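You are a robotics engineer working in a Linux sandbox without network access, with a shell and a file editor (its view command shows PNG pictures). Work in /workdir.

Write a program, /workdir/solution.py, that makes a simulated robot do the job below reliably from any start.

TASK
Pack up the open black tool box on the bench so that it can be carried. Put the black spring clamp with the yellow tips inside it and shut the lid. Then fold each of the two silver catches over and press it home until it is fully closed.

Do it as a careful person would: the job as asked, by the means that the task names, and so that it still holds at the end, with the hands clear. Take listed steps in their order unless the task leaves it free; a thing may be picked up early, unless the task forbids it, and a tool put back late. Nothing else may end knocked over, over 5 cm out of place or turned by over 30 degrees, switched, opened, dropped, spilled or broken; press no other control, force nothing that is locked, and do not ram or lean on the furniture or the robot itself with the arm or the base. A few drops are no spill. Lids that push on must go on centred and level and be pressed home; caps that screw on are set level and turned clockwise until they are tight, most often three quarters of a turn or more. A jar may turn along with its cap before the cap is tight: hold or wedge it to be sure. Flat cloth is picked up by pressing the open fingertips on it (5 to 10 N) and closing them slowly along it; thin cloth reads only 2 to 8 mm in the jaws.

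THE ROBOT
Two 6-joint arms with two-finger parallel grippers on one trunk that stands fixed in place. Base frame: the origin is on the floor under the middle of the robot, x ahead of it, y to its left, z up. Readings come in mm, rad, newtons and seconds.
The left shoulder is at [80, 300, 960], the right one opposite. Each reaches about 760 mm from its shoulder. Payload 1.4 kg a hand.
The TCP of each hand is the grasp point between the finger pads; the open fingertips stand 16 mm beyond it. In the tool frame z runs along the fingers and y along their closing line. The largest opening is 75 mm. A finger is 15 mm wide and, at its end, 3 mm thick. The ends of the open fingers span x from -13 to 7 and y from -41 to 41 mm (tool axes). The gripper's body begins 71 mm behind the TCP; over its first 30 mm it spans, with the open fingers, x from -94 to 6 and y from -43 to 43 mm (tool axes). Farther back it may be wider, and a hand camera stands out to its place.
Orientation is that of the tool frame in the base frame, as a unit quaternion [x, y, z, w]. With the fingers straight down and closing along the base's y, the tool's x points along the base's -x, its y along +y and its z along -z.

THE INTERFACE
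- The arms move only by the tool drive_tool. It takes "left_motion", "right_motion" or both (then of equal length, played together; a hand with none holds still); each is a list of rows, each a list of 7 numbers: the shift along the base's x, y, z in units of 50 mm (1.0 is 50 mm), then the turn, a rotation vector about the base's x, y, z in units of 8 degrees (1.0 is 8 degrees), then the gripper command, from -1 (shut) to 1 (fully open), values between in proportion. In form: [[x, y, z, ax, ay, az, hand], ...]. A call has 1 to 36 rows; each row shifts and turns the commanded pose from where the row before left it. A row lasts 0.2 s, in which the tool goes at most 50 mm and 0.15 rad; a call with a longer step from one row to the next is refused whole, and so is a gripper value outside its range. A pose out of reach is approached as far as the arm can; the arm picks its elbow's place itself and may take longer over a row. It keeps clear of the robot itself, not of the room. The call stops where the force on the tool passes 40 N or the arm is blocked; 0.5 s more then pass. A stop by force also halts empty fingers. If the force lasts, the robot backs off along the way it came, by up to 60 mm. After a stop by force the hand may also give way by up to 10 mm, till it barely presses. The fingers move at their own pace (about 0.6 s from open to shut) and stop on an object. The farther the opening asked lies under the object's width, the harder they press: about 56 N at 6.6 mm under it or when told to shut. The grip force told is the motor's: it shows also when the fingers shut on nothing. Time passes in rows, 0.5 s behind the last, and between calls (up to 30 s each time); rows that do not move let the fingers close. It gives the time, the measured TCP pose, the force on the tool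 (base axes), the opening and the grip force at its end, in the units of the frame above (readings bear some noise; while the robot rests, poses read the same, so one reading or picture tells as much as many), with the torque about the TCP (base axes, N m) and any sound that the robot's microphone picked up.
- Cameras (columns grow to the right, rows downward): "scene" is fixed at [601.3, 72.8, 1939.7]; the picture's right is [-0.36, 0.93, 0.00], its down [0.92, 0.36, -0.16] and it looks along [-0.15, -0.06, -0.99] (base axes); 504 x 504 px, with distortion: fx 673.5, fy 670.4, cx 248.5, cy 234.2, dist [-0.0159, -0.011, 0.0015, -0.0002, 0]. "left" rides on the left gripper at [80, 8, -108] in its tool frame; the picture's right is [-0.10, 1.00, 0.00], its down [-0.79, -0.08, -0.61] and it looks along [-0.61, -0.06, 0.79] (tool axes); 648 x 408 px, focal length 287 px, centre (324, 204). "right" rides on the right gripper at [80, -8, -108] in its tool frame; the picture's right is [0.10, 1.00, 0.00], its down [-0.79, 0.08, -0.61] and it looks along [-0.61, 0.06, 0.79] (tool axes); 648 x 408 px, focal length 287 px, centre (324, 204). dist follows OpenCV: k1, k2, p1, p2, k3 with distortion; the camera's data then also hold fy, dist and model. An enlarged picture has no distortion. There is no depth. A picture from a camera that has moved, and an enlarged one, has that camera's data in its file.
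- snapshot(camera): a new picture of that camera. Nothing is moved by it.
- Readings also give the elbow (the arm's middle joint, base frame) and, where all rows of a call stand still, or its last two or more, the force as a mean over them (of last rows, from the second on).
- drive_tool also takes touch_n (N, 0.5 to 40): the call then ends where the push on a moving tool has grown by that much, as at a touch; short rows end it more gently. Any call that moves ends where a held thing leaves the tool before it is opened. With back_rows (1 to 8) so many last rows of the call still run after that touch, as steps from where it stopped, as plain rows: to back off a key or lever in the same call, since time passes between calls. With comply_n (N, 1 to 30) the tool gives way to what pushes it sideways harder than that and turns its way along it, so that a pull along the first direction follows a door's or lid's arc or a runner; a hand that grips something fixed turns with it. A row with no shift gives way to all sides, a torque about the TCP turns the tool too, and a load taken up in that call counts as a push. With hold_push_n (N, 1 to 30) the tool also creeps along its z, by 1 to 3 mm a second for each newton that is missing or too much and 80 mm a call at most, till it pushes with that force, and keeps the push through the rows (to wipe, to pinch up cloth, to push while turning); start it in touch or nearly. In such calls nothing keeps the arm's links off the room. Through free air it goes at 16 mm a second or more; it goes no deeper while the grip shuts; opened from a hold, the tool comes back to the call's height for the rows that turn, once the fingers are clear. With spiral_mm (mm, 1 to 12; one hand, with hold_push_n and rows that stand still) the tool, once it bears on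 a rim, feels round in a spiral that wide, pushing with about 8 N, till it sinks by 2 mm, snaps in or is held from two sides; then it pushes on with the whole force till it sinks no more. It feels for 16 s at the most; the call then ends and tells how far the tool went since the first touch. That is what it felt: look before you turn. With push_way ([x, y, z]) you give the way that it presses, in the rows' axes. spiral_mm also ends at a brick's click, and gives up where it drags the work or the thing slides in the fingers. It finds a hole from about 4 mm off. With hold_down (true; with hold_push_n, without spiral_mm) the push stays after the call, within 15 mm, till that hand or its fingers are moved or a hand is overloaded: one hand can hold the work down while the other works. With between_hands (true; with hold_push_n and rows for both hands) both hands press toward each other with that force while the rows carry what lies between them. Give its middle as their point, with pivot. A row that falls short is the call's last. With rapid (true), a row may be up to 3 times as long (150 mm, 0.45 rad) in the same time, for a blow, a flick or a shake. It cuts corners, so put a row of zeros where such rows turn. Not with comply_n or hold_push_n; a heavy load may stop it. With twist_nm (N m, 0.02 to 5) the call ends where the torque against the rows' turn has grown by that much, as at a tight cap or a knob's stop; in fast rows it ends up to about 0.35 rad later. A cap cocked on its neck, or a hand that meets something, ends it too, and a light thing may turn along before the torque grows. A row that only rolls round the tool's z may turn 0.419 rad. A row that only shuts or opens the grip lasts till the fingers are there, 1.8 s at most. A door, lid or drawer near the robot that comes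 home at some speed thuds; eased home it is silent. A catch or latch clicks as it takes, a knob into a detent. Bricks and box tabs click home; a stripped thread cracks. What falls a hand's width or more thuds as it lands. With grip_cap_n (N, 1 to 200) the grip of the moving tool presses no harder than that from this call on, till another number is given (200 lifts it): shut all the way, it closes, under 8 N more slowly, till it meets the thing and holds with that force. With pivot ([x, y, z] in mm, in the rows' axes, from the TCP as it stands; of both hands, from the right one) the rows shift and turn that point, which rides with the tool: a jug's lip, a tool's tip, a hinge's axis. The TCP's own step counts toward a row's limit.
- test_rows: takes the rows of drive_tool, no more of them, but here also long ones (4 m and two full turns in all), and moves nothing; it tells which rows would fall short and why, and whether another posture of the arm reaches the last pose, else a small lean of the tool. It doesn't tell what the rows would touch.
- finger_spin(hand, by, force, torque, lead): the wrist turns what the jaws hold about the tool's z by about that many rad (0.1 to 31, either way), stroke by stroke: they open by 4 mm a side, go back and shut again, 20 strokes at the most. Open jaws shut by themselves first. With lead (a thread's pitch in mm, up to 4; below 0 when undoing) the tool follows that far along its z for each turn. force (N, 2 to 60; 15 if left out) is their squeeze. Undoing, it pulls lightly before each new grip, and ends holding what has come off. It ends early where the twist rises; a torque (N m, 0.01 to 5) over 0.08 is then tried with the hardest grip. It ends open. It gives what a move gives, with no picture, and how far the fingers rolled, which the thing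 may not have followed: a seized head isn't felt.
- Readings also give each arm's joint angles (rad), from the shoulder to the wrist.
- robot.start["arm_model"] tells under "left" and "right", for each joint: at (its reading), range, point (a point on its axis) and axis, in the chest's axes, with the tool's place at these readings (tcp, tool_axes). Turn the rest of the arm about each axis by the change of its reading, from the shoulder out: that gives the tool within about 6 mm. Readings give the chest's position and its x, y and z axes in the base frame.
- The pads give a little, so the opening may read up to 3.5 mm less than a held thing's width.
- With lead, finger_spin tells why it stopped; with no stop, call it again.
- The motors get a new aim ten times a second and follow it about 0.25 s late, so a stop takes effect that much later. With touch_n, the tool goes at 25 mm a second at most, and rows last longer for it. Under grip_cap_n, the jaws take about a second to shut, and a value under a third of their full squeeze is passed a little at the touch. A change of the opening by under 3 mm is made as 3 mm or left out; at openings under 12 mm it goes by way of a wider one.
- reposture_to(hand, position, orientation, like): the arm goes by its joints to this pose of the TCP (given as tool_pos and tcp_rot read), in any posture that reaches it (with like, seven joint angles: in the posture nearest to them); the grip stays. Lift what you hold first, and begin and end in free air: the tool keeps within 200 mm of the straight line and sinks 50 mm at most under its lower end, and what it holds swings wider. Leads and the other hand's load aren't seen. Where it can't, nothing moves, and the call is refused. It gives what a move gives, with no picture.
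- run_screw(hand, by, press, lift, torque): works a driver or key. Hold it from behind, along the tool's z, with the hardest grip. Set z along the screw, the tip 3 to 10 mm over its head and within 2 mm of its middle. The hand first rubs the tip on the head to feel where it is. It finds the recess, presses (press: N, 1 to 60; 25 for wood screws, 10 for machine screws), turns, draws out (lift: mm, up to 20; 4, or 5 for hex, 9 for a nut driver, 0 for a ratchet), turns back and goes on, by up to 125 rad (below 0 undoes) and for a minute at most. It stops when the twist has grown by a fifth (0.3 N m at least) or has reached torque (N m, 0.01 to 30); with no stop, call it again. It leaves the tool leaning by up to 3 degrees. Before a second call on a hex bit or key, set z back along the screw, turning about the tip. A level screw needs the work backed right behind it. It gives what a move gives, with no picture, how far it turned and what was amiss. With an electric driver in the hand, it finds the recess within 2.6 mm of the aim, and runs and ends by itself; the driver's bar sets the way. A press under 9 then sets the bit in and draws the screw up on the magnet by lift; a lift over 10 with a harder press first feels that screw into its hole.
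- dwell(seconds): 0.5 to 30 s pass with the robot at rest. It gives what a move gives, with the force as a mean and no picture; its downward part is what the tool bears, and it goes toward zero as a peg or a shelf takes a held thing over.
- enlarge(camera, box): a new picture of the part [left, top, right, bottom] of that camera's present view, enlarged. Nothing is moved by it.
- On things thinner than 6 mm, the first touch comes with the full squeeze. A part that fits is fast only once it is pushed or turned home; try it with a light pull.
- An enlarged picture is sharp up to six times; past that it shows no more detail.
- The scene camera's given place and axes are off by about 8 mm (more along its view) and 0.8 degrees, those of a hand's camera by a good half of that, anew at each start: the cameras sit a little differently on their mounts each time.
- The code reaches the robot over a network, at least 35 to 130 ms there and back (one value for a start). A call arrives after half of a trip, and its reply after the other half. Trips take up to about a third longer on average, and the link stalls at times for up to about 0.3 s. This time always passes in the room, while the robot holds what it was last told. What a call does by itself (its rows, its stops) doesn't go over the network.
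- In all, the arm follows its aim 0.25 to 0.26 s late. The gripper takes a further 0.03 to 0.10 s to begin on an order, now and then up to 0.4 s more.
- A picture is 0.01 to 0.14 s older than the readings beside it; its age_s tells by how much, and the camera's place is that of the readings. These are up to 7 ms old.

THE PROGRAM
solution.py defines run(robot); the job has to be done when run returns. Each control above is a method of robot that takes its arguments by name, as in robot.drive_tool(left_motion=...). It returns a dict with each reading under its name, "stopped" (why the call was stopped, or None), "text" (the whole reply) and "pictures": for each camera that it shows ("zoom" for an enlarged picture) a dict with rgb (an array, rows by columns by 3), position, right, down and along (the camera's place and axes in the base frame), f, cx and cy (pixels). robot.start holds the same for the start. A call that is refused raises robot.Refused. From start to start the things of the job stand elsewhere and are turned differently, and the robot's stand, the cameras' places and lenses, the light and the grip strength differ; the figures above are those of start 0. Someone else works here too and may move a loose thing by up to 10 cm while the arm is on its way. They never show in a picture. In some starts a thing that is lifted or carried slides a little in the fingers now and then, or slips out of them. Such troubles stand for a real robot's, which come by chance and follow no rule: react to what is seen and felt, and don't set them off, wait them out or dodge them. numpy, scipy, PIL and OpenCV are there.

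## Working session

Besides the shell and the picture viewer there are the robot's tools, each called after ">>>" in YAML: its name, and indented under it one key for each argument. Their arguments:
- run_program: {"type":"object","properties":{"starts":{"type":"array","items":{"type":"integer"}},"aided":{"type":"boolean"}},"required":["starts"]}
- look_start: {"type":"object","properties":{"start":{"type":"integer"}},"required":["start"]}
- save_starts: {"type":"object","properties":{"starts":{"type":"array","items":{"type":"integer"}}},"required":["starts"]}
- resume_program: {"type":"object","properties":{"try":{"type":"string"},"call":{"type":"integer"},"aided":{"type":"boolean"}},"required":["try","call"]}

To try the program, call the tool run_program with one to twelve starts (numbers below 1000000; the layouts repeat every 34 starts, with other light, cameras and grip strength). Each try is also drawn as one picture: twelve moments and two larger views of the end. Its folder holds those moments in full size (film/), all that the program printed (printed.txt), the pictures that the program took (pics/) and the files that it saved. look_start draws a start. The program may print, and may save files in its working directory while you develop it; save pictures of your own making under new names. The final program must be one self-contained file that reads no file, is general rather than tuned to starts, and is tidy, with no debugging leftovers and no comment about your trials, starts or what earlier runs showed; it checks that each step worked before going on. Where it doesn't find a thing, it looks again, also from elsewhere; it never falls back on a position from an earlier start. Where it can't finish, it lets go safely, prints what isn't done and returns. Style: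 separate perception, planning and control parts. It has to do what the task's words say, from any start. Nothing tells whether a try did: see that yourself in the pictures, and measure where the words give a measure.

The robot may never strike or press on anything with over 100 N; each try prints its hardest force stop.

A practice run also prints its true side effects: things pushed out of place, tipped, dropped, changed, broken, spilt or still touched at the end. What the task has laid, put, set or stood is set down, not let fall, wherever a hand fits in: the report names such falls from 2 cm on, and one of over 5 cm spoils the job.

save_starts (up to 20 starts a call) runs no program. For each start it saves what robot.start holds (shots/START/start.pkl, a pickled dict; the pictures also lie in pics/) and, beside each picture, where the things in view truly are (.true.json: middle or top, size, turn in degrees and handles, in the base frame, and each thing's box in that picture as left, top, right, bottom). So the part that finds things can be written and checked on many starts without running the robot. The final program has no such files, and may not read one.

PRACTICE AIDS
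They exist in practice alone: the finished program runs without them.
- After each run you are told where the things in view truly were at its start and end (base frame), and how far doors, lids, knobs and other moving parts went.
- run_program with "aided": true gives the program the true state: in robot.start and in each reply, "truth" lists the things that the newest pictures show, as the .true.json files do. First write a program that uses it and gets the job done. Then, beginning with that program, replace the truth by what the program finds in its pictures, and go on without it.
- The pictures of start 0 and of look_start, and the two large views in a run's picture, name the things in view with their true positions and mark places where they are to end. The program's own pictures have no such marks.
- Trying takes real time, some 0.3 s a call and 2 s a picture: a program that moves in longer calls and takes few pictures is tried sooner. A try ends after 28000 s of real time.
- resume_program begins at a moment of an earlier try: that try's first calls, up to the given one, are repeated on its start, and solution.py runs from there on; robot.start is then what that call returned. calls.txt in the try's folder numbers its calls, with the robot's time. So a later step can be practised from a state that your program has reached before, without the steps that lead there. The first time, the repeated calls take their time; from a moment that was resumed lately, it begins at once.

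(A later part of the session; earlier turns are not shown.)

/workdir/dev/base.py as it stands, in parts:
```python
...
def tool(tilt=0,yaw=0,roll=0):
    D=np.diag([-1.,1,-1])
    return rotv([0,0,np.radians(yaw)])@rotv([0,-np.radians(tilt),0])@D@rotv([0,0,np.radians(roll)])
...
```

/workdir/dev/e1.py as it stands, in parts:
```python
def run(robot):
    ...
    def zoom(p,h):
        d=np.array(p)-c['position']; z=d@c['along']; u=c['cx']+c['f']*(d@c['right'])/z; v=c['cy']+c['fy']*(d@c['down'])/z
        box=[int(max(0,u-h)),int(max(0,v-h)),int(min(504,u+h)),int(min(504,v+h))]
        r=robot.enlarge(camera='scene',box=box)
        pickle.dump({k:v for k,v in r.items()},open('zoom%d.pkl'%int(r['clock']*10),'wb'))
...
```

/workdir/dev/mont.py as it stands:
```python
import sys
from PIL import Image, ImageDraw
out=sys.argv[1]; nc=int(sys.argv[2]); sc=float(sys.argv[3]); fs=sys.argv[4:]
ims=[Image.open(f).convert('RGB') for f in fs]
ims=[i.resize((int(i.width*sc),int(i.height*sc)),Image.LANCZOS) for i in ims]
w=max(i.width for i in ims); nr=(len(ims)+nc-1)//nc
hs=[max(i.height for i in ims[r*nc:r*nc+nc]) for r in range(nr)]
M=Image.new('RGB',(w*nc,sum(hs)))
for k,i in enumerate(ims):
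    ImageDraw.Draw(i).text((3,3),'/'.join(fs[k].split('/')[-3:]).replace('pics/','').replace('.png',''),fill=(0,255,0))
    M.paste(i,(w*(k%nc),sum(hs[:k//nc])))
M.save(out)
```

View /workdir/pics/m.png

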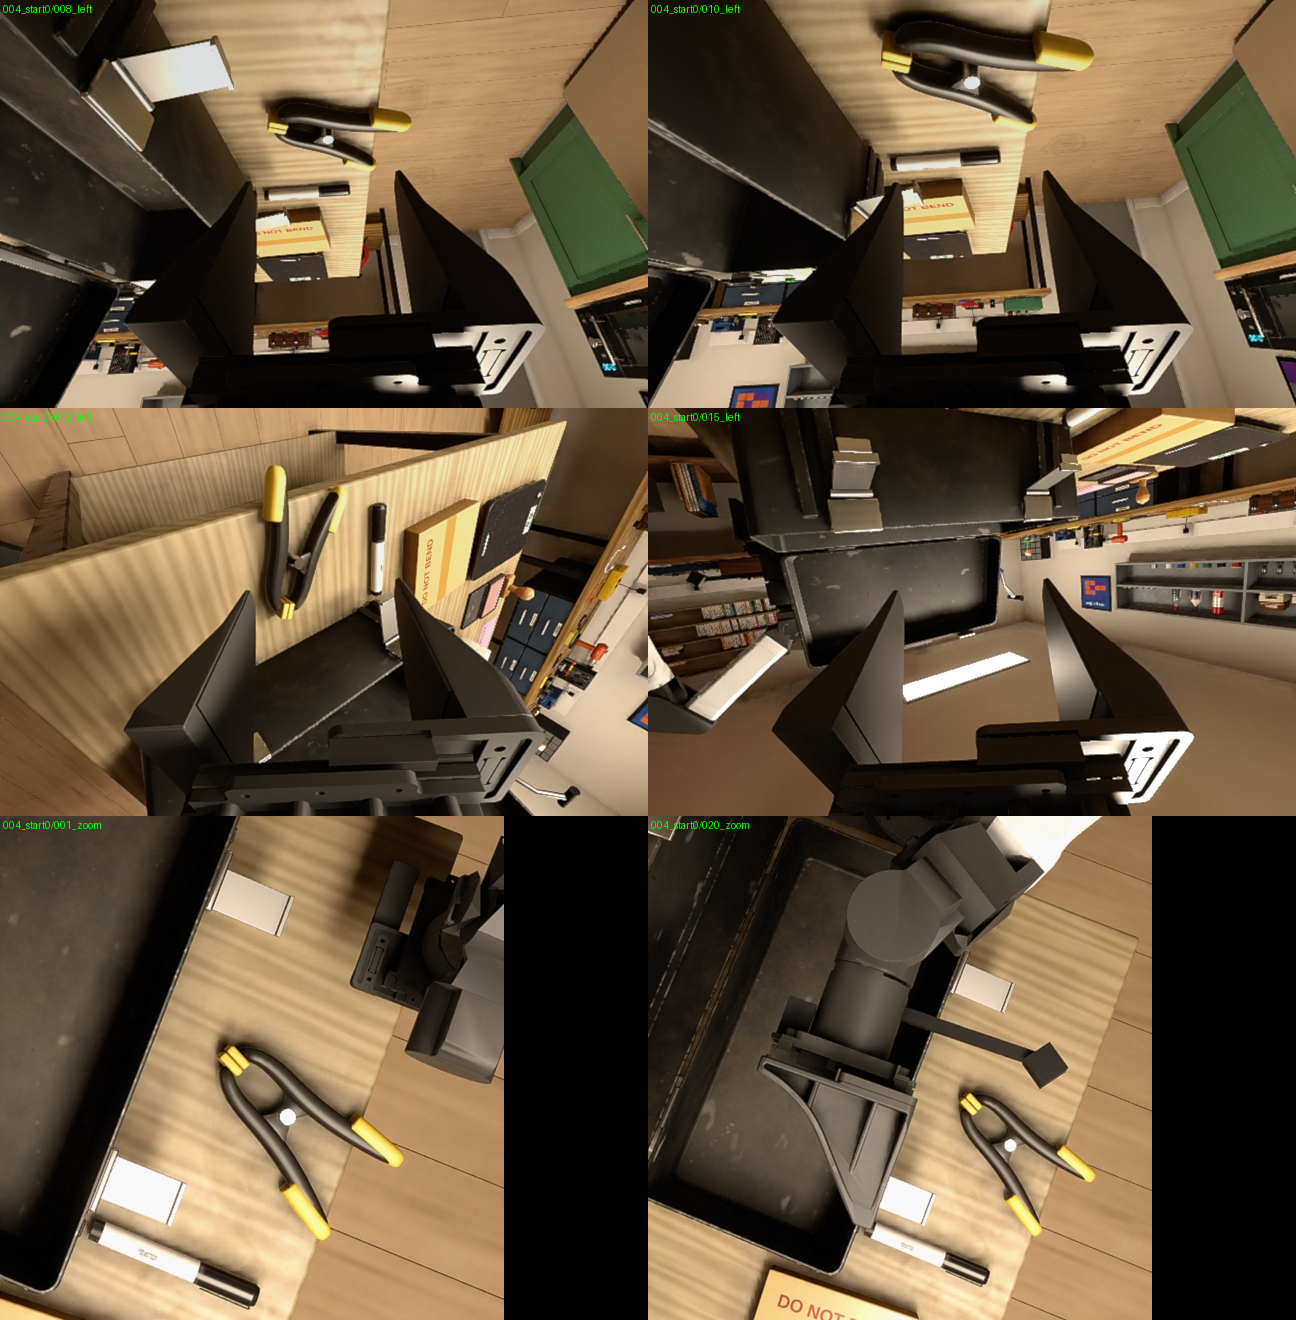

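```bash
cd /workdir; cat > dev/rect.py <<'E'
import json,numpy as np,cv2
def load(path):
    c=json.load(open(path.replace('.png','.json'))); c['rgb']=cv2.imread(path)[:,:,::-1].copy(); return c
def proj(c,P):
    d=np.asarray(P,float)-np.array(c['position']); z=d@np.array(c['along']); x=d@np.array(c['right'])/z; y=d@np.array(c['down'])/z
    if 'dist' in c:
        k1,k2,p1,p2,k3=c['dist']; r=x*x+y*y; g=1+k1*r+k2*r*r+k3*r**3
        x,y=x*g+2*p1*x*y+p2*(r+2*x*x),y*g+p1*(r+2*y*y)+2*p2*x*y
    return np.stack([c['cx']+c['f']*x,c['cy']+c.get('fy',c['f'])*y],-1)
def rect(c,o,a,b,ra,rb,s=3,grid=20,gamma=0.6):
    A,B=np.meshgrid(np.arange(ra[0],ra[1],1/s),np.arange(rb[0],rb[1],1/s))
    uv=proj(c,np.array(o)+A[...,None]*np.array(a)+B[...,None]*np.array(b)).astype(np.float32)
    im=cv2.remap(c['rgb'],uv[...,0],uv[...,1],cv2.INTER_CUBIC); im=(255*(im/255.)**gamma).astype(np.uint8)
    if grid:
      ov=im.copy()
      for g in range(-2000,2000,grid):
        if ra[0]<=g<ra[1]: x=int((g-ra[0])*s); cv2.line(ov,(x,0),(x,5000),(0,255,255),1); cv2.putText(im,str(g),(x+2,10),0,.35,(255,0,0));cv2.putText(ov,str(g),(x+2,10),0,.35,(255,0,0))
        if rb[0]<=g<rb[1]: y=int((g-rb[0])*s); cv2.line(ov,(0,y),(5000,y),(0,255,255),1); cv2.putText(im,str(g),(2,y-2),0,.35,(255,0,0));cv2.putText(ov,str(g),(2,y-2),0,.35,(255,0,0))
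      im=cv2.addWeighted(im,.7,ov,.3,0)
    return im
def save(p,*ims):
    h=max(i.shape[0] for i in ims); cv2.imwrite(p,np.hstack([np.pad(i,((0,h-i.shape[0]),(0,4),(0,0))) for i in ims])[:,:,::-1])
E
cd dev; python3 -c "
from rect import *; from base import *
c=load('../runs/004_start0/pics/020_zoom.png'); R=tool(90,0,90); print(R)
a=rect(c,[676.6,102.7,1255.9],R[:,0],R[:,2],(-140,140),(-280,50),2.5)
c=load('../runs/004_start0/pics/001_zoom.png'); t=np.radians(-115)
b=rect(c,[617,238,873],[np.cos(t),np.sin(t),0],[np.sin(t),-np.cos(t),0],(-100,100),(-80,80),3.5,10)
save('../pics/m.png',a,b)
"
```

```text
[[-0.  0.  1.]
 [ 1.  0.  0.]
 [-0.  1. -0.]]
```

View /workdir/pics/m.png

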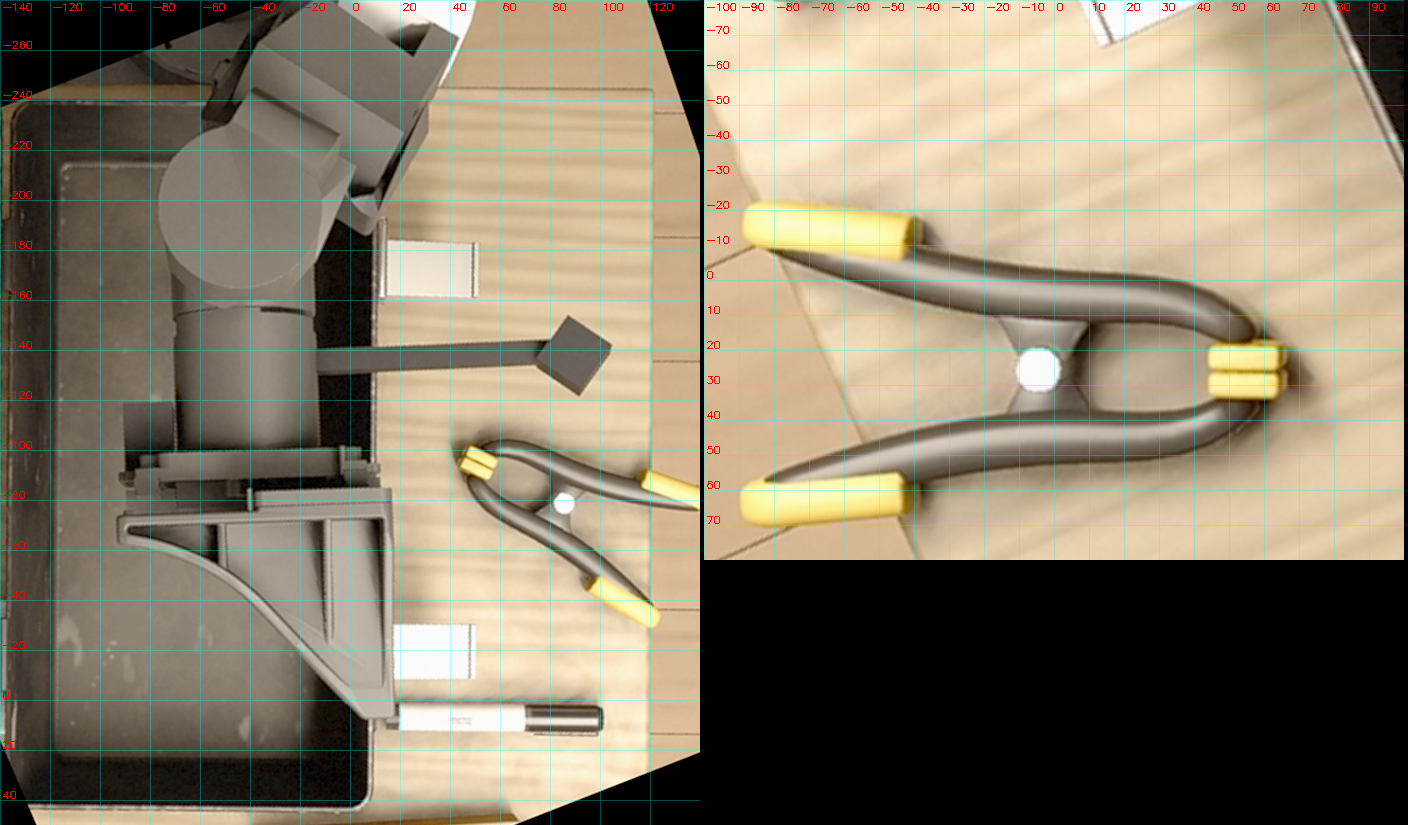

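```bash
cd /workdir/dev; python3 -c "
from rect import *; from base import *
out=[]
for s,(bx,by) in [(13,(620,15)),(30,(570,15))]:
  c=load('../shots/%d/pics/000_scene.png'%s)
  a=rect(c,[bx,by,983],[1,0,0],[0,-1,0],(-240,240),(-220,130),1.6)
  t=np.radians(105); U=np.array([0,np.cos(t),np.sin(t)]); V=np.array([0,-np.sin(t),np.cos(t)])
  b=rect(c,np.array([bx,by-106,984])+210*U,[1,0,0],V,(-240,240),(-60,120),1.6)
  out.append(np.vstack([b[::-1],a[::-1]])[::-1])
save('../pics/m.png',*out)
"
```

```text
(no output)
```

View /workdir/pics/m.png

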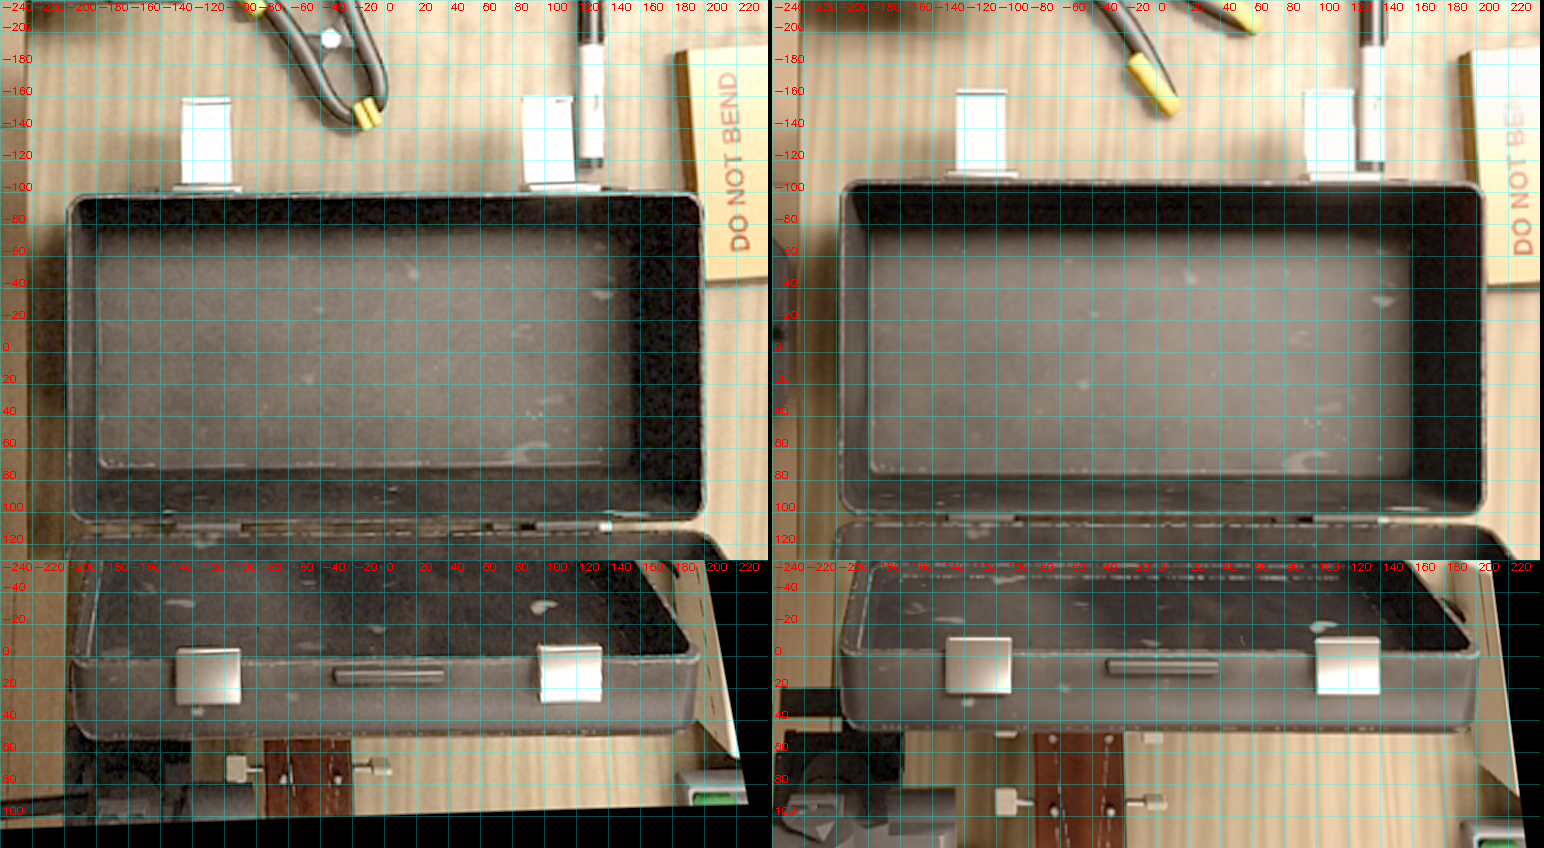

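```bash
cd /workdir/dev; cat > base.py <<'E'
import numpy as np, pickle, time
from scipy.spatial.transform import Rotation as Rot
np.set_printoptions(precision=1, suppress=True, linewidth=200)

def rotv(v): return Rot.from_rotvec(v).as_matrix()
def logr(R): return Rot.from_matrix(R).as_rotvec()
def unit(v): v=np.asarray(v,float); return v/np.linalg.norm(v,axis=-1,keepdims=True)
def dot(a,b): return (a*b).sum(-1)
class Kin:
    def __init__(s,start,side):
        m=start['arm_model'][side]; c=np.array(start['chest position'])
        pt=np.array(m['point'])+c; s.base=pt[0,:2]; s.sh_r=np.linalg.norm(pt[1,:2]-pt[0,:2]); s.sh_z=pt[1,2]
        s.l1=np.linalg.norm(pt[3]-pt[1]); s.l2=np.linalg.norm(pt[4]-pt[3])
        a5=unit(m['axis'][5]); W=pt[5]+a5*((pt[6]-pt[5])@a5); s.l3=np.linalg.norm(W-pt[4])
        s.wrist=np.array(m['tool_axes'])@(W-np.array(m['tcp'])-c)
        J=[0,1,3,4,5,6]; s.rng=np.array(m['range'])[J]; s.off=np.zeros(6); s.sign=np.ones(6)
        if side=='left': s.sign=np.array([-1,1,1,1,1,1.])
        else: s.sign=np.array([1,1,1,1,-1,-1.])
        q,_,_=s.ik(np.array(m['tcp'])+c,np.array(m['tool_axes']).T); s.off=np.array(m['at'])[J]-q
    def ik(s,p,R):
        W=p+R@s.wrist; d=W[...,:2]-s.base; q1=np.arctan2(d[...,1],d[...,0]); o=np.zeros_like(q1)
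        er=np.stack([np.cos(q1),np.sin(q1),o],-1); en=np.stack([-np.sin(q1),np.cos(q1),o],-1)
        z=R[...,2]; x=R[...,0]; zn=dot(z,en); l=unit(z-zn[...,None]*en); J4=W-s.l3*l
        r=dot(J4[...,:2]-s.base,er[...,:2])-s.sh_r; h=J4[...,2]-s.sh_z; D=np.hypot(r,h)
        q3=np.arccos(np.clip((D*D-s.l1**2-s.l2**2)/(2*s.l1*s.l2),-1,1))
        q2=np.arctan2(r,h)-np.arctan2(s.l2*np.sin(q3),s.l1+s.l2*np.cos(q3))
        q4=(np.arctan2(dot(l,er),l[...,2])-q2-q3+np.pi)%(2*np.pi)-np.pi
        q5=-np.arcsin(np.clip(zn,-1,1)); xr=np.cross(en,l)
        q6=-np.arctan2(dot(np.cross(xr,x),z),dot(xr,x))
        q=np.stack([q1,q2,q3,q4,q5,q6],-1)*s.sign+s.off
        er_e=s.sh_r+s.l1*np.sin(q2); E=np.concatenate([s.base+er[...,:2]*er_e[...,None],(s.sh_z+s.l1*np.cos(q2))[...,None]],-1)
        return q,s.l1+s.l2-D,(E,J4,W)
class Arm:
    def __init__(s,robot,side):
        s.robot=robot; s.side=side; s.kin=Kin(robot.start,side); s.read(robot.start); s.g=s.w/37.5-1 if s.w<74 else 1.0; s.cp=s.p.copy(); s.cR=s.R.copy()
    def read(s,r):
        s.r=r; s.p=np.array(r[s.side+'_tool_pos']); s.R=Rot.from_quat(r[s.side+'_tcp_rot']).as_matrix()
        s.q=np.array(r[s.side+'_joint angles'])[[0,1,3,4,5,6]]; s.F=np.array(r[s.side+'_force']); s.w=r[s.side+'_grip_width']
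    def rows(s,p0,R0,p,R,step=30,ang=0.12):
        dp=np.asarray(p,float)-p0; dr=logr(R@R0.T)
        n=max(1,int(np.ceil(max(np.linalg.norm(dp)/step,np.linalg.norm(dr)/ang))))
        return [list(np.r_[dp/n/50,np.degrees(dr/n)/8,s.g])]*n
    def drive(s,rows,**k):
        for i in range(0,len(rows),36):
            r=s.robot.drive_tool(**{s.side+'_motion':[[float(v) for v in x] for x in rows[i:i+36]]},**k); s.read(r)
            if r['stopped']: s.cp=s.p.copy(); s.cR=s.R.copy(); break
            for x in rows[i:i+36]: s.cp=s.cp+50*np.array(x[:3]); s.cR=rotv(np.radians(8*np.array(x[3:6])))@s.cR
        return r
    def grip(s,w):
        s.g=w/37.5-1; return s.drive([[0,0,0,0,0,0,s.g]])
    def go(s,p,R=None,step=30,ang=0.12,note='',**k):
        R=s.cR if R is None else R; p=np.array(p,float)
        r=s.drive(s.rows(s.cp,s.cR,p,R,step,ang),**k)
        extra=[l for l in r['text'].split('\n') if not l.startswith(('left','right','chest','clock','truth'))]
        print(s.side[0],p,'err',s.p-p,np.degrees(logr(s.R@R.T)),'F',s.F,'w',s.w,'t',r['clock'],state(r),note,' '.join(extra)[:200])
        return r
def tool(tilt=0,yaw=0,roll=0):
    D=np.diag([-1.,1,-1])
    return rotv([0,0,np.radians(yaw)])@rotv([0,-np.radians(tilt),0])@D@rotv([0,0,np.radians(roll)])
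def truth(r,name):
    for t in r.get('truth',[]):
        if t['name']==name: return t
def state(r):
    return [(truth(r,'tool box '+n) or {}).get('now') for n in ('lid','right catch','left catch')]
E
cat > t.py <<'E'
from base import *
st=pickle.load(open('../shots/0/start.pkl','rb'))
k=Kin(st,'left'); print(np.degrees(k.off),k.wrist,k.l1,k.l2,k.l3)
for p,R in [([468.5,238.5,1036.8],tool(20)),([524,300,1034],tool(35,0,90)),([480,300,1046],tool(65,-60,0)),([676.6,102.7,1255.9],tool(90,0,90))]:
    q,e,_=k.ik(np.array(p,float),R); print(p,np.degrees(q),e)
k=Kin(st,'right'); print(np.degrees(k.off),k.wrist)
for p,R in [([306,-330,1150],tool(20,0,0)),([400,-350,1200],tool(40,50,0)),([330,-380,1100],tool(50,30,0)),([420,-260,1130],tool(65,50,0))]:
    q,e,_=k.ik(np.array(p,float),R); print(p,np.degrees(q),e)
for roll in (-90,0,90):
 for th in (105,90,60,30,0):
    t=np.radians(th); p=np.array([430,-91+170*np.cos(t)-55*np.sin(t),984+170*np.sin(t)+55*np.cos(t)])
    R=tool(45+th*.25,55,roll); q,e,_=k.ik(p,R); print(roll,th,p,np.degrees(q),e)
E
python3 t.py
```

```text
[ -0.    0.   13.8 -13.8  90.9   0. ] [ -44.    -0.  -166.3] 263.9907952940785 252.25443504525347 74.02375858711125
[468.5, 238.5, 1036.8] [ 8.9 25.4 60.1 74.8 87.9  8.4] 41.55343463780605
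[524, 300, 1034] [  6.8  12.5  88.3  44.4  87.  -84.4] 105.29434944693548
[480, 300, 1046] [-17.9  15.3  86.4  54.1 153.3 -63.2] 100.29770663170552
[676.6, 102.7, 1255.9] [ 28.2  46.8  29.9  13.4  62.7 -90. ] 5.082931296285722
[  0.   -0.   13.8 -13.8  90.5   0. ] [ -44.    -0.1 -166.3]
[306, -330, 1150] [-7.4 -0.4 62.6 97.9 93.1 -7. ] 46.217558502673
[400, -350, 1200] [-19.9  30.1  13.8 120.  127.7 -64.5] -23.705736281299778
[330, -380, 1100] [-35.1 -13.9  96.6  70.7 134.6 -54.2] 128.9988103935138
[420, -260, 1130] [-12.5  -7.   94.5  47.9 144.1 -39.1] 122.72674402125864
-90 105 [ 430.  -188.1 1134. ] [   1.9  -20.5  120.4   19.5  139.7 -113.1] 207.79456159791403
-90 90 [ 430. -146. 1154.] [  12.3  -18.   111.9   25.5  129.4 -109.5] 177.83381832401852
-90 60 [ 430.   -53.6 1158.7] [  31.5   -7.2   97.3   32.1  110.8 -102.3] 131.04956743681316
-90 30 [ 430.    28.7 1116.6] [ 43.6   6.4  87.9  33.7  99.6 -97. ] 104.18521607457438
-90 0 [ 430.   79. 1039.] [ 49.1  18.3  85.8  31.1  94.7 -94.1] 98.515550327634
0 105 [ 430.  -188.1 1134. ] [ -1.1  -9.4 102.4  28.4 142.4 -25.5] 146.69927926263478
0 90 [ 430. -146. 1154.] [  8.2  -6.5  93.1  34.6 132.9 -22.2] 118.7181665721273
0 60 [ 430.   -53.6 1158.7] [ 26.    4.2  76.8  42.4 115.4 -15.5] 76.01933491529428
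0 30 [ 430.    28.7 1116.6] [ 38.1  17.4  66.1  45.2 103.9 -10.5] 52.84050096172655
0 0 [ 430.   79. 1039.] [43.9 28.3 64.4 42.8 98.4 -7.9] 49.63424043490454
90 105 [ 430.  -188.1 1134. ] [ -7.6  -2.9 104.9  24.4 147.8  58.2] 154.61767316276416
90 90 [ 430. -146. 1154.] [  0.6  -2.6  97.9  30.1 139.3  61.8] 133.03926189886255
90 60 [ 430.   -53.6 1158.7] [ 17.7   3.2  86.3  36.4 122.2  69.2] 99.99617256235854
90 30 [ 430.    28.7 1116.6] [ 30.6  13.   79.6  37.4 109.7  74.6] 82.89836869492711
90 0 [ 430.   79. 1039.] [ 37.3  22.7  79.5  34.2 103.   77.3] 82.47736941829629
```

```bash
cd /workdir/dev; sed -i 's/np.array(\[-1,1,1,1,1,1.\])/np.array([-1,1,1,1,-1,1.])/; s/np.array(\[1,1,1,1,-1,-1.\])/np.array([1,1,1,1,1,-1.])/' base.py
cat > e2.py <<'E'
def run(robot):
    L=Arm(robot,'left'); A=Arm(robot,'right')
    bx,by,_=truth(robot.start,'tool box')['centre']
    A.go([300,-330,1000],tool(10,0,0))
    A.go([330,-390,1100],tool(50,30,-20))
    robot.snapshot(camera='right')
    A.go([400,-380,1130],tool(50,50,0))
    robot.snapshot(camera='right')
    A.grip(0)
    def at(th,v,u=170):
        t=np.radians(th); return np.array([bx-150,by-106+u*np.cos(t)-v*np.sin(t),984+u*np.sin(t)+v*np.cos(t)])
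    def push(th,v,**k):
        R=tool(45+th*.25,55,0); return A.go(at(th,v)-R@[0,0,16],R,**k)
    push(105,120); robot.snapshot(camera='right')
    for v in (90,80,70,60,50,40):
        push(105,v,step=10)
    robot.snapshot(camera='scene')
    for th in (95,90,85,80,75,70,65,60,50,40,30,20):
        r=push(th,55,step=10)
        if state(r)[0]<10: break
    robot.snapshot(camera='scene')
    robot.snapshot(camera='right')
E
cat base.py e2.py > ../solution.py
```

```text
(no output)
```

>>> run_program:
  starts: [0]
  aided: true

```text
start 0: the program ran to its end; ended at 22 s after 25 calls; force stops 0; side effects: none; picture: runs/005_start0/film.png
truly, at the start (base frame, mm): spring clamp middle [617.0, 238.0, 873.0], turned -115.0 degrees; tool box middle [570.0, 15.0, 921.0], turned 180.0 degrees; tool box lid middle [570.0, -159.0, 1079.0], turned to 105.0 degrees (shut 0.0, open 105.0); tool box left catch middle [682.0, 155.0, 939.0], turned to 100.0 degrees (shut 0.0, open 100.0); tool box right catch middle [458.0, 155.0, 939.0], turned to 100.0 degrees (shut 0.0, open 100.0); a tuning peg middle [483.0, -315.0, 939.0], turned to -0.0 degrees (shut -180.0, open 180.0); microfibre cloth middle [415.0, -457.0, 863.0], its own corners [[487.0, -537.0, 863.0], [494.0, -390.0, 866.0], [347.0, -380.0, 866.0], [340.0, -527.0, 864.0]], 100% lying open; low e tuning peg middle [483.0, -365.0, 939.0], turned to -180.0 degrees (shut -180.0, open 180.0); b tuning peg middle [597.0, -315.0, 939.0], turned to -90.0 degrees (shut -180.0, open 180.0); top e tuning peg middle [597.0, -365.0, 939.0], turned to 0.0 degrees (shut -180.0, open 180.0); cork neck rest middle [540.0, -530.0, 893.0], turned 90.0 degrees; marker pen middle [730.0, 200.0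, 869.0], turned 90.0 degrees
truly, at the end (base frame, mm): spring clamp middle [617.0, 238.0, 873.0], turned -115.0 degrees; tool box middle [570.0, 16.0, 922.0], turned 180.0 degrees; tool box lid middle [570.0, 19.0, 1026.0], turned to -0.0 degrees (shut 0.0, open 105.0); tool box left catch middle [682.0, 156.0, 939.0], turned to 100.0 degrees (shut 0.0, open 100.0); tool box right catch middle [458.0, 156.0, 939.0], turned to 100.0 degrees (shut 0.0, open 100.0); d tuning peg middle [483.0, -265.0, 939.0], turned to 90.0 degrees (shut -180.0, open 180.0); a tuning peg middle [483.0, -315.0, 939.0], turned to -0.0 degrees (shut -180.0, open 180.0); marker pen middle [730.0, 200.0, 869.0], turned 90.0 degrees; g tuning peg middle [597.0, -265.0, 939.0], turned to 0.0 degrees (shut -180.0, open 180.0); low e tuning peg middle [483.0, -365.0, 939.0], turned to -180.0 degrees (shut -180.0, open 180.0); b tuning peg middle [597.0, -315.0, 939.0], turned to -90.0 degrees (shut -180.0, open 180.0); label printer plug middle [700.0, -130.0, 872.0], turned 90.0 degrees; top e tuning peg middle [597.0, -365.0, 939.0], turned to 0.0 degrees (shut -180.0, open 180.0)
truly, parts that move: tool box lid turns from 0 (shut) to 105 (open) degrees: 105 at the start, -0 to 105 on the way, -0 at the end; tool box left catch turns from 0 (shut) to 100 (open) degrees: 100 at the start, 100 to 100 on the way, 100 at the end; tool box right catch turns from 0 (shut) to 100 (open) degrees: 100 at the start, 100 to 100 on the way, 100 at the end; a tuning peg turns from -180 (shut) to 180 (open) degrees: -0 at the start, -0 to -0 on the way, -0 at the end; low e tuning peg turns from -180 (shut) to 180 (open) degrees: -180 at the start, -180 to -180 on the way, -180 at the end; b tuning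 peg turns from -180 (shut) to 180 (open) degrees: -90 at the start, -90 to -90 on the way, -90 at the end; top e tuning peg turns from -180 (shut) to 180 (open) degrees: 0 at the start, 0 to 0 on the way, 0 at the end; d tuning peg turns from -180 (shut) to 180 (open) degrees: 90 at the start, 90 to 90 on the way, 90 at the end
r [ 300. -330. 1000.] err [-0.3  0.2 -4. ] [-0.2  0.5  0.1] F [-1.9  1.6 -2. ] w 74.9 t 1.4 [105.0, 100.0, 100.0]  
r [ 330. -390. 1100.] err [-0.7 -0.4 -2.3] [-0.5  0.3 -0.2] F [-1.1  4.8 -4.4] w 74.9 t 3.9 [105.0, 100.0, 100.0]  
r [ 400. -380. 1130.] err [-14.8  -2.6  -6.7] [-2.8 -2.  -1.7] F [-4.6  1.8 -2.9] w 74.9 t 5.2 [105.0, 100.0, 100.0]  
r [ 411.3 -263.3 1122.3] err [-11.2  -3.8  -6.9] [-1.9 -1.2 -2.8] F [ 3.7 -4.5  3.4] w 0.0 t 8.2 [105.0, 100.0, 100.0]  
r [ 411.3 -234.3 1130.1] err [-12.9  -2.7  -6.6] [-1.4 -1.1 -2.2] F [ 3.2 -4.4  3.8] w 0.0 t 9.4 [105.0, 100.0, 100.0]  
r [ 411.3 -224.7 1132.6] err [-12.3  -2.3  -6.8] [-1.4 -1.1 -2.1] F [ 1.2 -2.8  0.5] w 0.0 t 10.4 [105.0, 100.0, 100.0]  
r [ 411.3 -215.  1135.2] err [-12.1  -2.   -6. ] [-1.5 -1.2 -2.2] F [-0.7 -1.7 -0.6] w 0.0 t 11.2 [105.0, 100.0, 100.0]  
r [ 411.3 -205.4 1137.8] err [-12.3  -2.5  -7.6] [-1.5 -0.9 -2.1] F [ 2.7 -1.6  2.4] w 0.0 t 12.1 [105.0, 100.0, 100.0]  
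r [ 411.3 -195.7 1140.4] err [-12.2  -4.8  -7.8] [-2.  -0.8 -2.9] F [-0.5 -3.2  0.4] w 0.0 t 12.9 [105.0, 100.0, 100.0]  
r [ 411.3 -186.  1143. ] err [ -9.9  -9.5 -11.3] [-2.6 -0.6 -4. ] F [ 2.1 -4.1  2.7] w 0.0 t 13.9 [103.7, 100.0, 100.0]  
r [ 411.4 -172.8 1154.4] err [-12.   -8.1  -9.6] [-2.3 -1.6 -3.5] F [-1.6 -2.6 -3.4] w 0.0 t 14.9 [97.9, 100.0, 100.0]  
r [ 411.5 -158.1 1160.1] err [-11.8  -7.4  -8.7] [-2.3 -1.9 -3.3] F [-2.3 -3.1 -4.1] w 0.0 t 15.9 [92.5, 100.0, 100.0]  
r [ 411.6 -143.  1164.6] err [-12.1  -6.7  -7.5] [-2.1 -1.9 -3. ] F [-3.4 -2.5 -4.6] w 0.0 t 16.9 [87.2, 100.0, 100.0]  
r [ 411.7 -127.5 1167.7] err [-12.8  -5.3  -6.9] [-1.9 -2.2 -2.7] F [-1.6 -2.6 -1.6] w 0.0 t 17.9 [81.7, 100.0, 100.0]  
r [ 411.8 -111.9 1169.5] err [-12.4  -4.6  -6.6] [-2.  -1.9 -2.3] F [ 2.  -1.1  0.9] w 0.0 t 18.8 [76.3, 100.0, 100.0]  
r [ 411.9  -96.2 1169.9] err [-14.3  -3.6  -6.7] [-1.6 -2.  -1.9] F [-0.5 -2.1 -1.3] w 0.0 t 19.8 [70.9, 100.0, 100.0]  
r [ 412.   -80.5 1169. ] err [-14.7  -3.2  -6.4] [-1.6 -2.1 -1.8] F [-2.8 -2.1 -4.7] w 0.0 t 20.8 [57.9, 100.0, 100.0]  
r [ 412.1  -65.  1166.7] err [-14.5  -2.3  -5.3] [-1.6 -2.1 -1.4] F [-2.  -2.5 -3.8] w 0.0 t 21.7 [-0.0, 100.0, 100.0]  heard: click
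```

```bash
cd /workdir; ls runs/005_start0/pics/*.png; P=runs/005_start0/pics; python3 dev/mont.py pics/m.png 2 1 $(ls $P/*.png | grep -v 000_); cd dev; python3 -c "
from base import *
st=pickle.load(open('../shots/0/start.pkl','rb'));k=Kin(st,'right')
for p,R in [([330,-390,1100],tool(50,30,-20)),([400,-380,1130],tool(50,50,0))]:
    q,e,_=k.ik(np.array(p,float),R); print(p,np.degrees(q),e)
"
```

```text
runs/005_start0/pics/000_left.png
runs/005_start0/pics/000_right.png
runs/005_start0/pics/000_scene.png
runs/005_start0/pics/003_right.png
runs/005_start0/pics/006_right.png
runs/005_start0/pics/009_right.png
runs/005_start0/pics/017_scene.png
runs/005_start0/pics/027_scene.png
runs/005_start0/pics/028_right.png
[330, -390, 1100] [-36.  -15.6  98.2  71.6  45.6 -75.3] 133.75108479631325
[400, -380, 1130] [-29.4  13.9  59.7  94.1  41.1 -73.8] 40.867859895606614
```

View /workdir/pics/m.png

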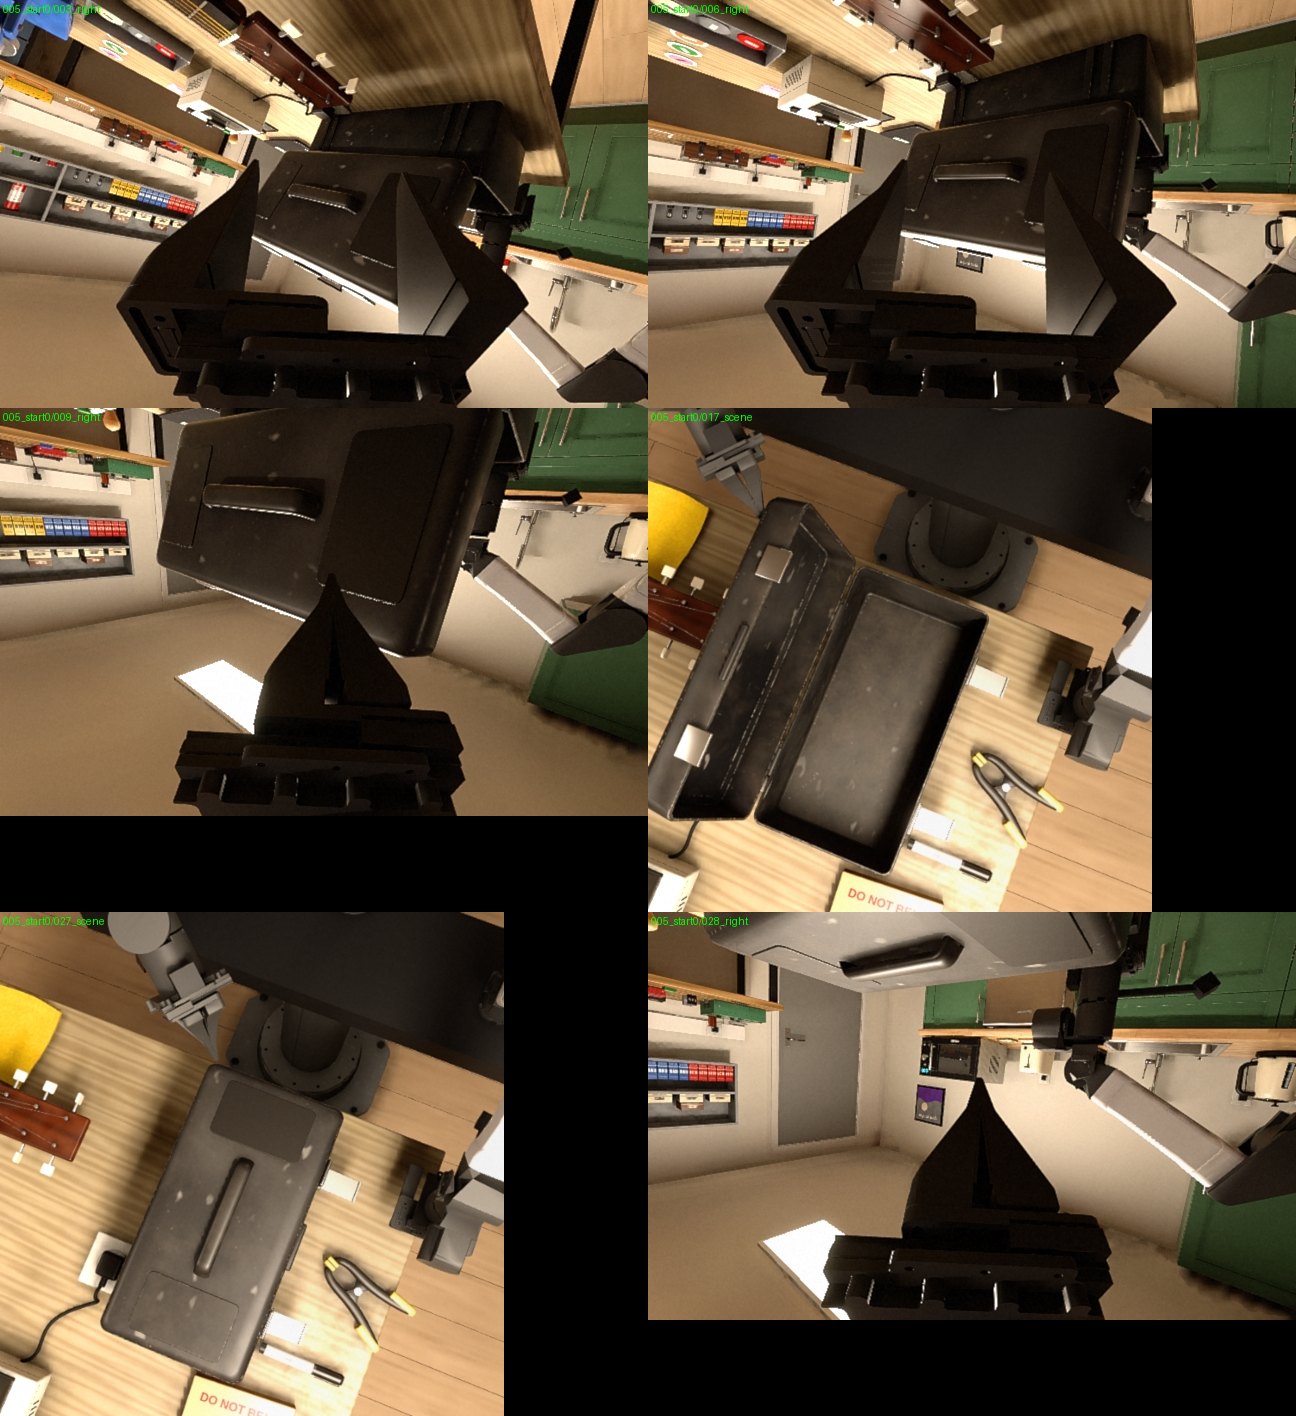

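```bash
cd /workdir
cd dev; cat > col.py <<'E'
def hand_points(w):
    P=[]
    for z,x0,t in [(16,-8,3),(6,-16,4),(-6,-26,6),(-18,-37,8),(-30,-47,11),(-43,-65,14),(-52,-96,17),(-66,-96,21)]:
        for x in np.linspace(x0,7,max(2,int((7-x0)/16)+2)):
            for s in (-1,1): P.append((x,s*(w/2+t),z,0))
    nf=len(P)
    for x in np.linspace(-96,7,6):
        for y in np.linspace(-45,45,5):
            for z in (-68,-95): P.append((x,y,z,0))
    P+=[(-44,0,z,31) for z in (-110,-130,-150)]+[(-44,0,-170,44)]
    P+=[(88,8,-120,20)]+[(x,6,-122,7) for x in (0,20,40,60)]
    return np.array(P,float)
def sd_box(P,lo,hi):
    lo=np.array(lo,float);hi=np.array(hi,float); d=np.abs(P-(lo+hi)/2)-(hi-lo)/2
    return np.linalg.norm(np.maximum(d,0),axis=-1)+np.minimum(d.max(-1),0)
def hinge(P,y,z,deg):
    t=np.radians(deg); a=P[...,1]-y; b=P[...,2]-z
    return np.stack([P[...,0],a*np.cos(t)+b*np.sin(t),-a*np.sin(t)+b*np.cos(t)],-1)
def world_sd(P,lid,catches):
    d=np.minimum(P[...,2],sd_box(P,(-200,-104,0),(200,104,123)))
    Q=hinge(P,-106,124,lid); d=np.minimum(d,np.minimum(sd_box(Q,(-200,2,0),(200,212,52)),sd_box(Q,(-85,90,50),(85,120,82))))
    for x,a in catches:
        d=np.minimum(d,sd_box(hinge(P,107,91,80-a),(x-18,0,-5),(x+18,68,7)))
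    return d
def body(kin,p,R,w):
    H=hand_points(w); P=p[...,None,:]+np.einsum('...ij,kj->...ki',R,H[:,:3]); q,e,(E,J4,W)=kin.ik(p,R)
    A=np.stack([J4,(J4+W)/2]+[J4+(E-J4)*f for f in (.2,.4,.6,.8,1)],-2)
    marg=np.minimum(q-kin.rng[:,0],kin.rng[:,1]-q).min(-1)
    return np.concatenate([P,A],-2),np.r_[H[:,3],45,45,[36]*5],q,e,np.degrees(marg)
def tools(tilt,yaw,roll):
    T,Y,Ro=[a.ravel() for a in np.meshgrid(tilt,yaw,roll,indexing='ij')]
    R=Rot.from_euler('ZYZ',np.c_[Y,180-T,Ro],degrees=True).as_matrix()
    return R,np.c_[T,Y,Ro]
E
cat base.py col.py > lib.py; cat > t.py <<'E'
from lib import *
st=pickle.load(open('../shots/0/start.pkl','rb'));k=Kin(st,'left')
R,A=tools(np.arange(30,101,5),np.arange(-100,-10,5),np.arange(-180,180,15))
assert np.allclose(R[777],tool(*A[777]))
for bx,by in [(520,15),(520,-85),(570,-35),(620,15),(620,-85)]:
  for cx in (-112,112):
    best=np.full(len(R),99.); reach=np.full(len(R),99.)
    for (ang,r) in [(-48,80),(-48,52),(-20,50),(10,50),(45,50),(72,50)]:
        tip=np.array([bx+cx,by+107+r*np.cos(np.radians(ang)),951+r*np.sin(np.radians(ang))])
        p=tip-R[:,:,2]*16; P,rad,q,e,m=body(k,p,R,0)
        d=world_sd(P-[bx,by,860],0,[(-112,0)] if cx>0 else [(112,100)])-rad
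        loc=np.r_[hand_points(0)[:,2],[-300]*7]
        best=np.minimum(best,(d+np.where(loc>-10,15,0)).min(-1)); reach=np.minimum(reach,np.minimum(e,m))
    sc=np.minimum(best,reach*2); i=np.argsort(-sc)[:3]
    print(bx,by,cx,[(tuple(A[j].tolist()),round(best[j]),round(reach[j])) for j in i],(sc>10).sum())
E
python3 t.py
```

```text
520 15 -112 [((60, -90, -90), 30, 17), ((55, -90, -90), 30, 17), ((60, -75, -60), 30, 30)] 1092
520 15 112 [((55, -50, -45), 28, 23), ((55, -45, -45), 28, 35), ((60, -55, -60), 27, 28)] 248
520 -85 -112 [((60, -90, -90), 30, 29), ((55, -90, -90), 30, 34), ((60, -75, -60), 30, 37)] 1178
520 -85 112 [((55, -45, -45), 28, 23), ((60, -55, -60), 27, 22), ((65, -75, 60), 27, 15)] 228
570 -35 -112 [((60, -90, -90), 30, 24), ((55, -90, -90), 30, 21), ((60, -75, -60), 30, 33)] 1087
570 -35 112 [((65, -50, -75), 26, 15), ((65, -50, -90), 26, 21), ((60, -40, -60), 26, 19)] 93
620 15 -112 [((60, -75, -60), 30, 30), ((60, -80, -75), 30, 26), ((55, -80, -75), 30, 21)] 898
620 15 112 [((70, -60, 60), 20, 13), ((70, -55, 60), 18, 26), ((70, -40, -75), 18, 11)] 15
620 -85 -112 [((60, -90, -90), 30, 17), ((60, -75, -60), 30, 36), ((60, -80, -75), 30, 33)] 952
620 -85 112 [((70, -55, 60), 18, 12), ((70, -60, 75), 18, 12), ((70, -40, -90), 13, 7)] 9
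```

```bash
cd /workdir/dev; cat > e3.py <<'E'
def run(robot):
    L=Arm(robot,'left')
    bx,by,_=truth(robot.start,'tool box')['centre']
    L.go([400,320,1000],tool(30,-20,0)); L.grip(0)
    for cx,R in ((-112,tool(60,-75,-60)),(112,tool(65,-50,-75))):
        def at(ang,r): return np.array([bx+cx,by+107+r*np.cos(np.radians(ang)),951+r*np.sin(np.radians(ang))])-R[:,2]*16
        L.go(at(20,150),R); robot.snapshot(camera='left')
        L.go(at(-25,105)); robot.snapshot(camera='left')
        L.go(at(-48,54),step=15); robot.snapshot(camera='left')
        for a in (-35,-20,-5,10,25,40,50,60,66,72,78,84,90,96,102):
            r=L.go(at(a,50),step=10,note=truth(L.r,'tool box')['centre'])
            if a==25:
                L.go(at(0,50),step=10); L.go(at(a,50),step=10); robot.snapshot(camera='left')
            if 'click' in r['text']: break
        L.go(at(50,90),step=15); robot.snapshot(camera='left')
        L.go(at(30,150),step=25); robot.snapshot(camera='scene')
    print(truth(L.r,'tool box left catch'))
E
cat base.py e3.py > ../solution.py
```

```text
(no output)
```

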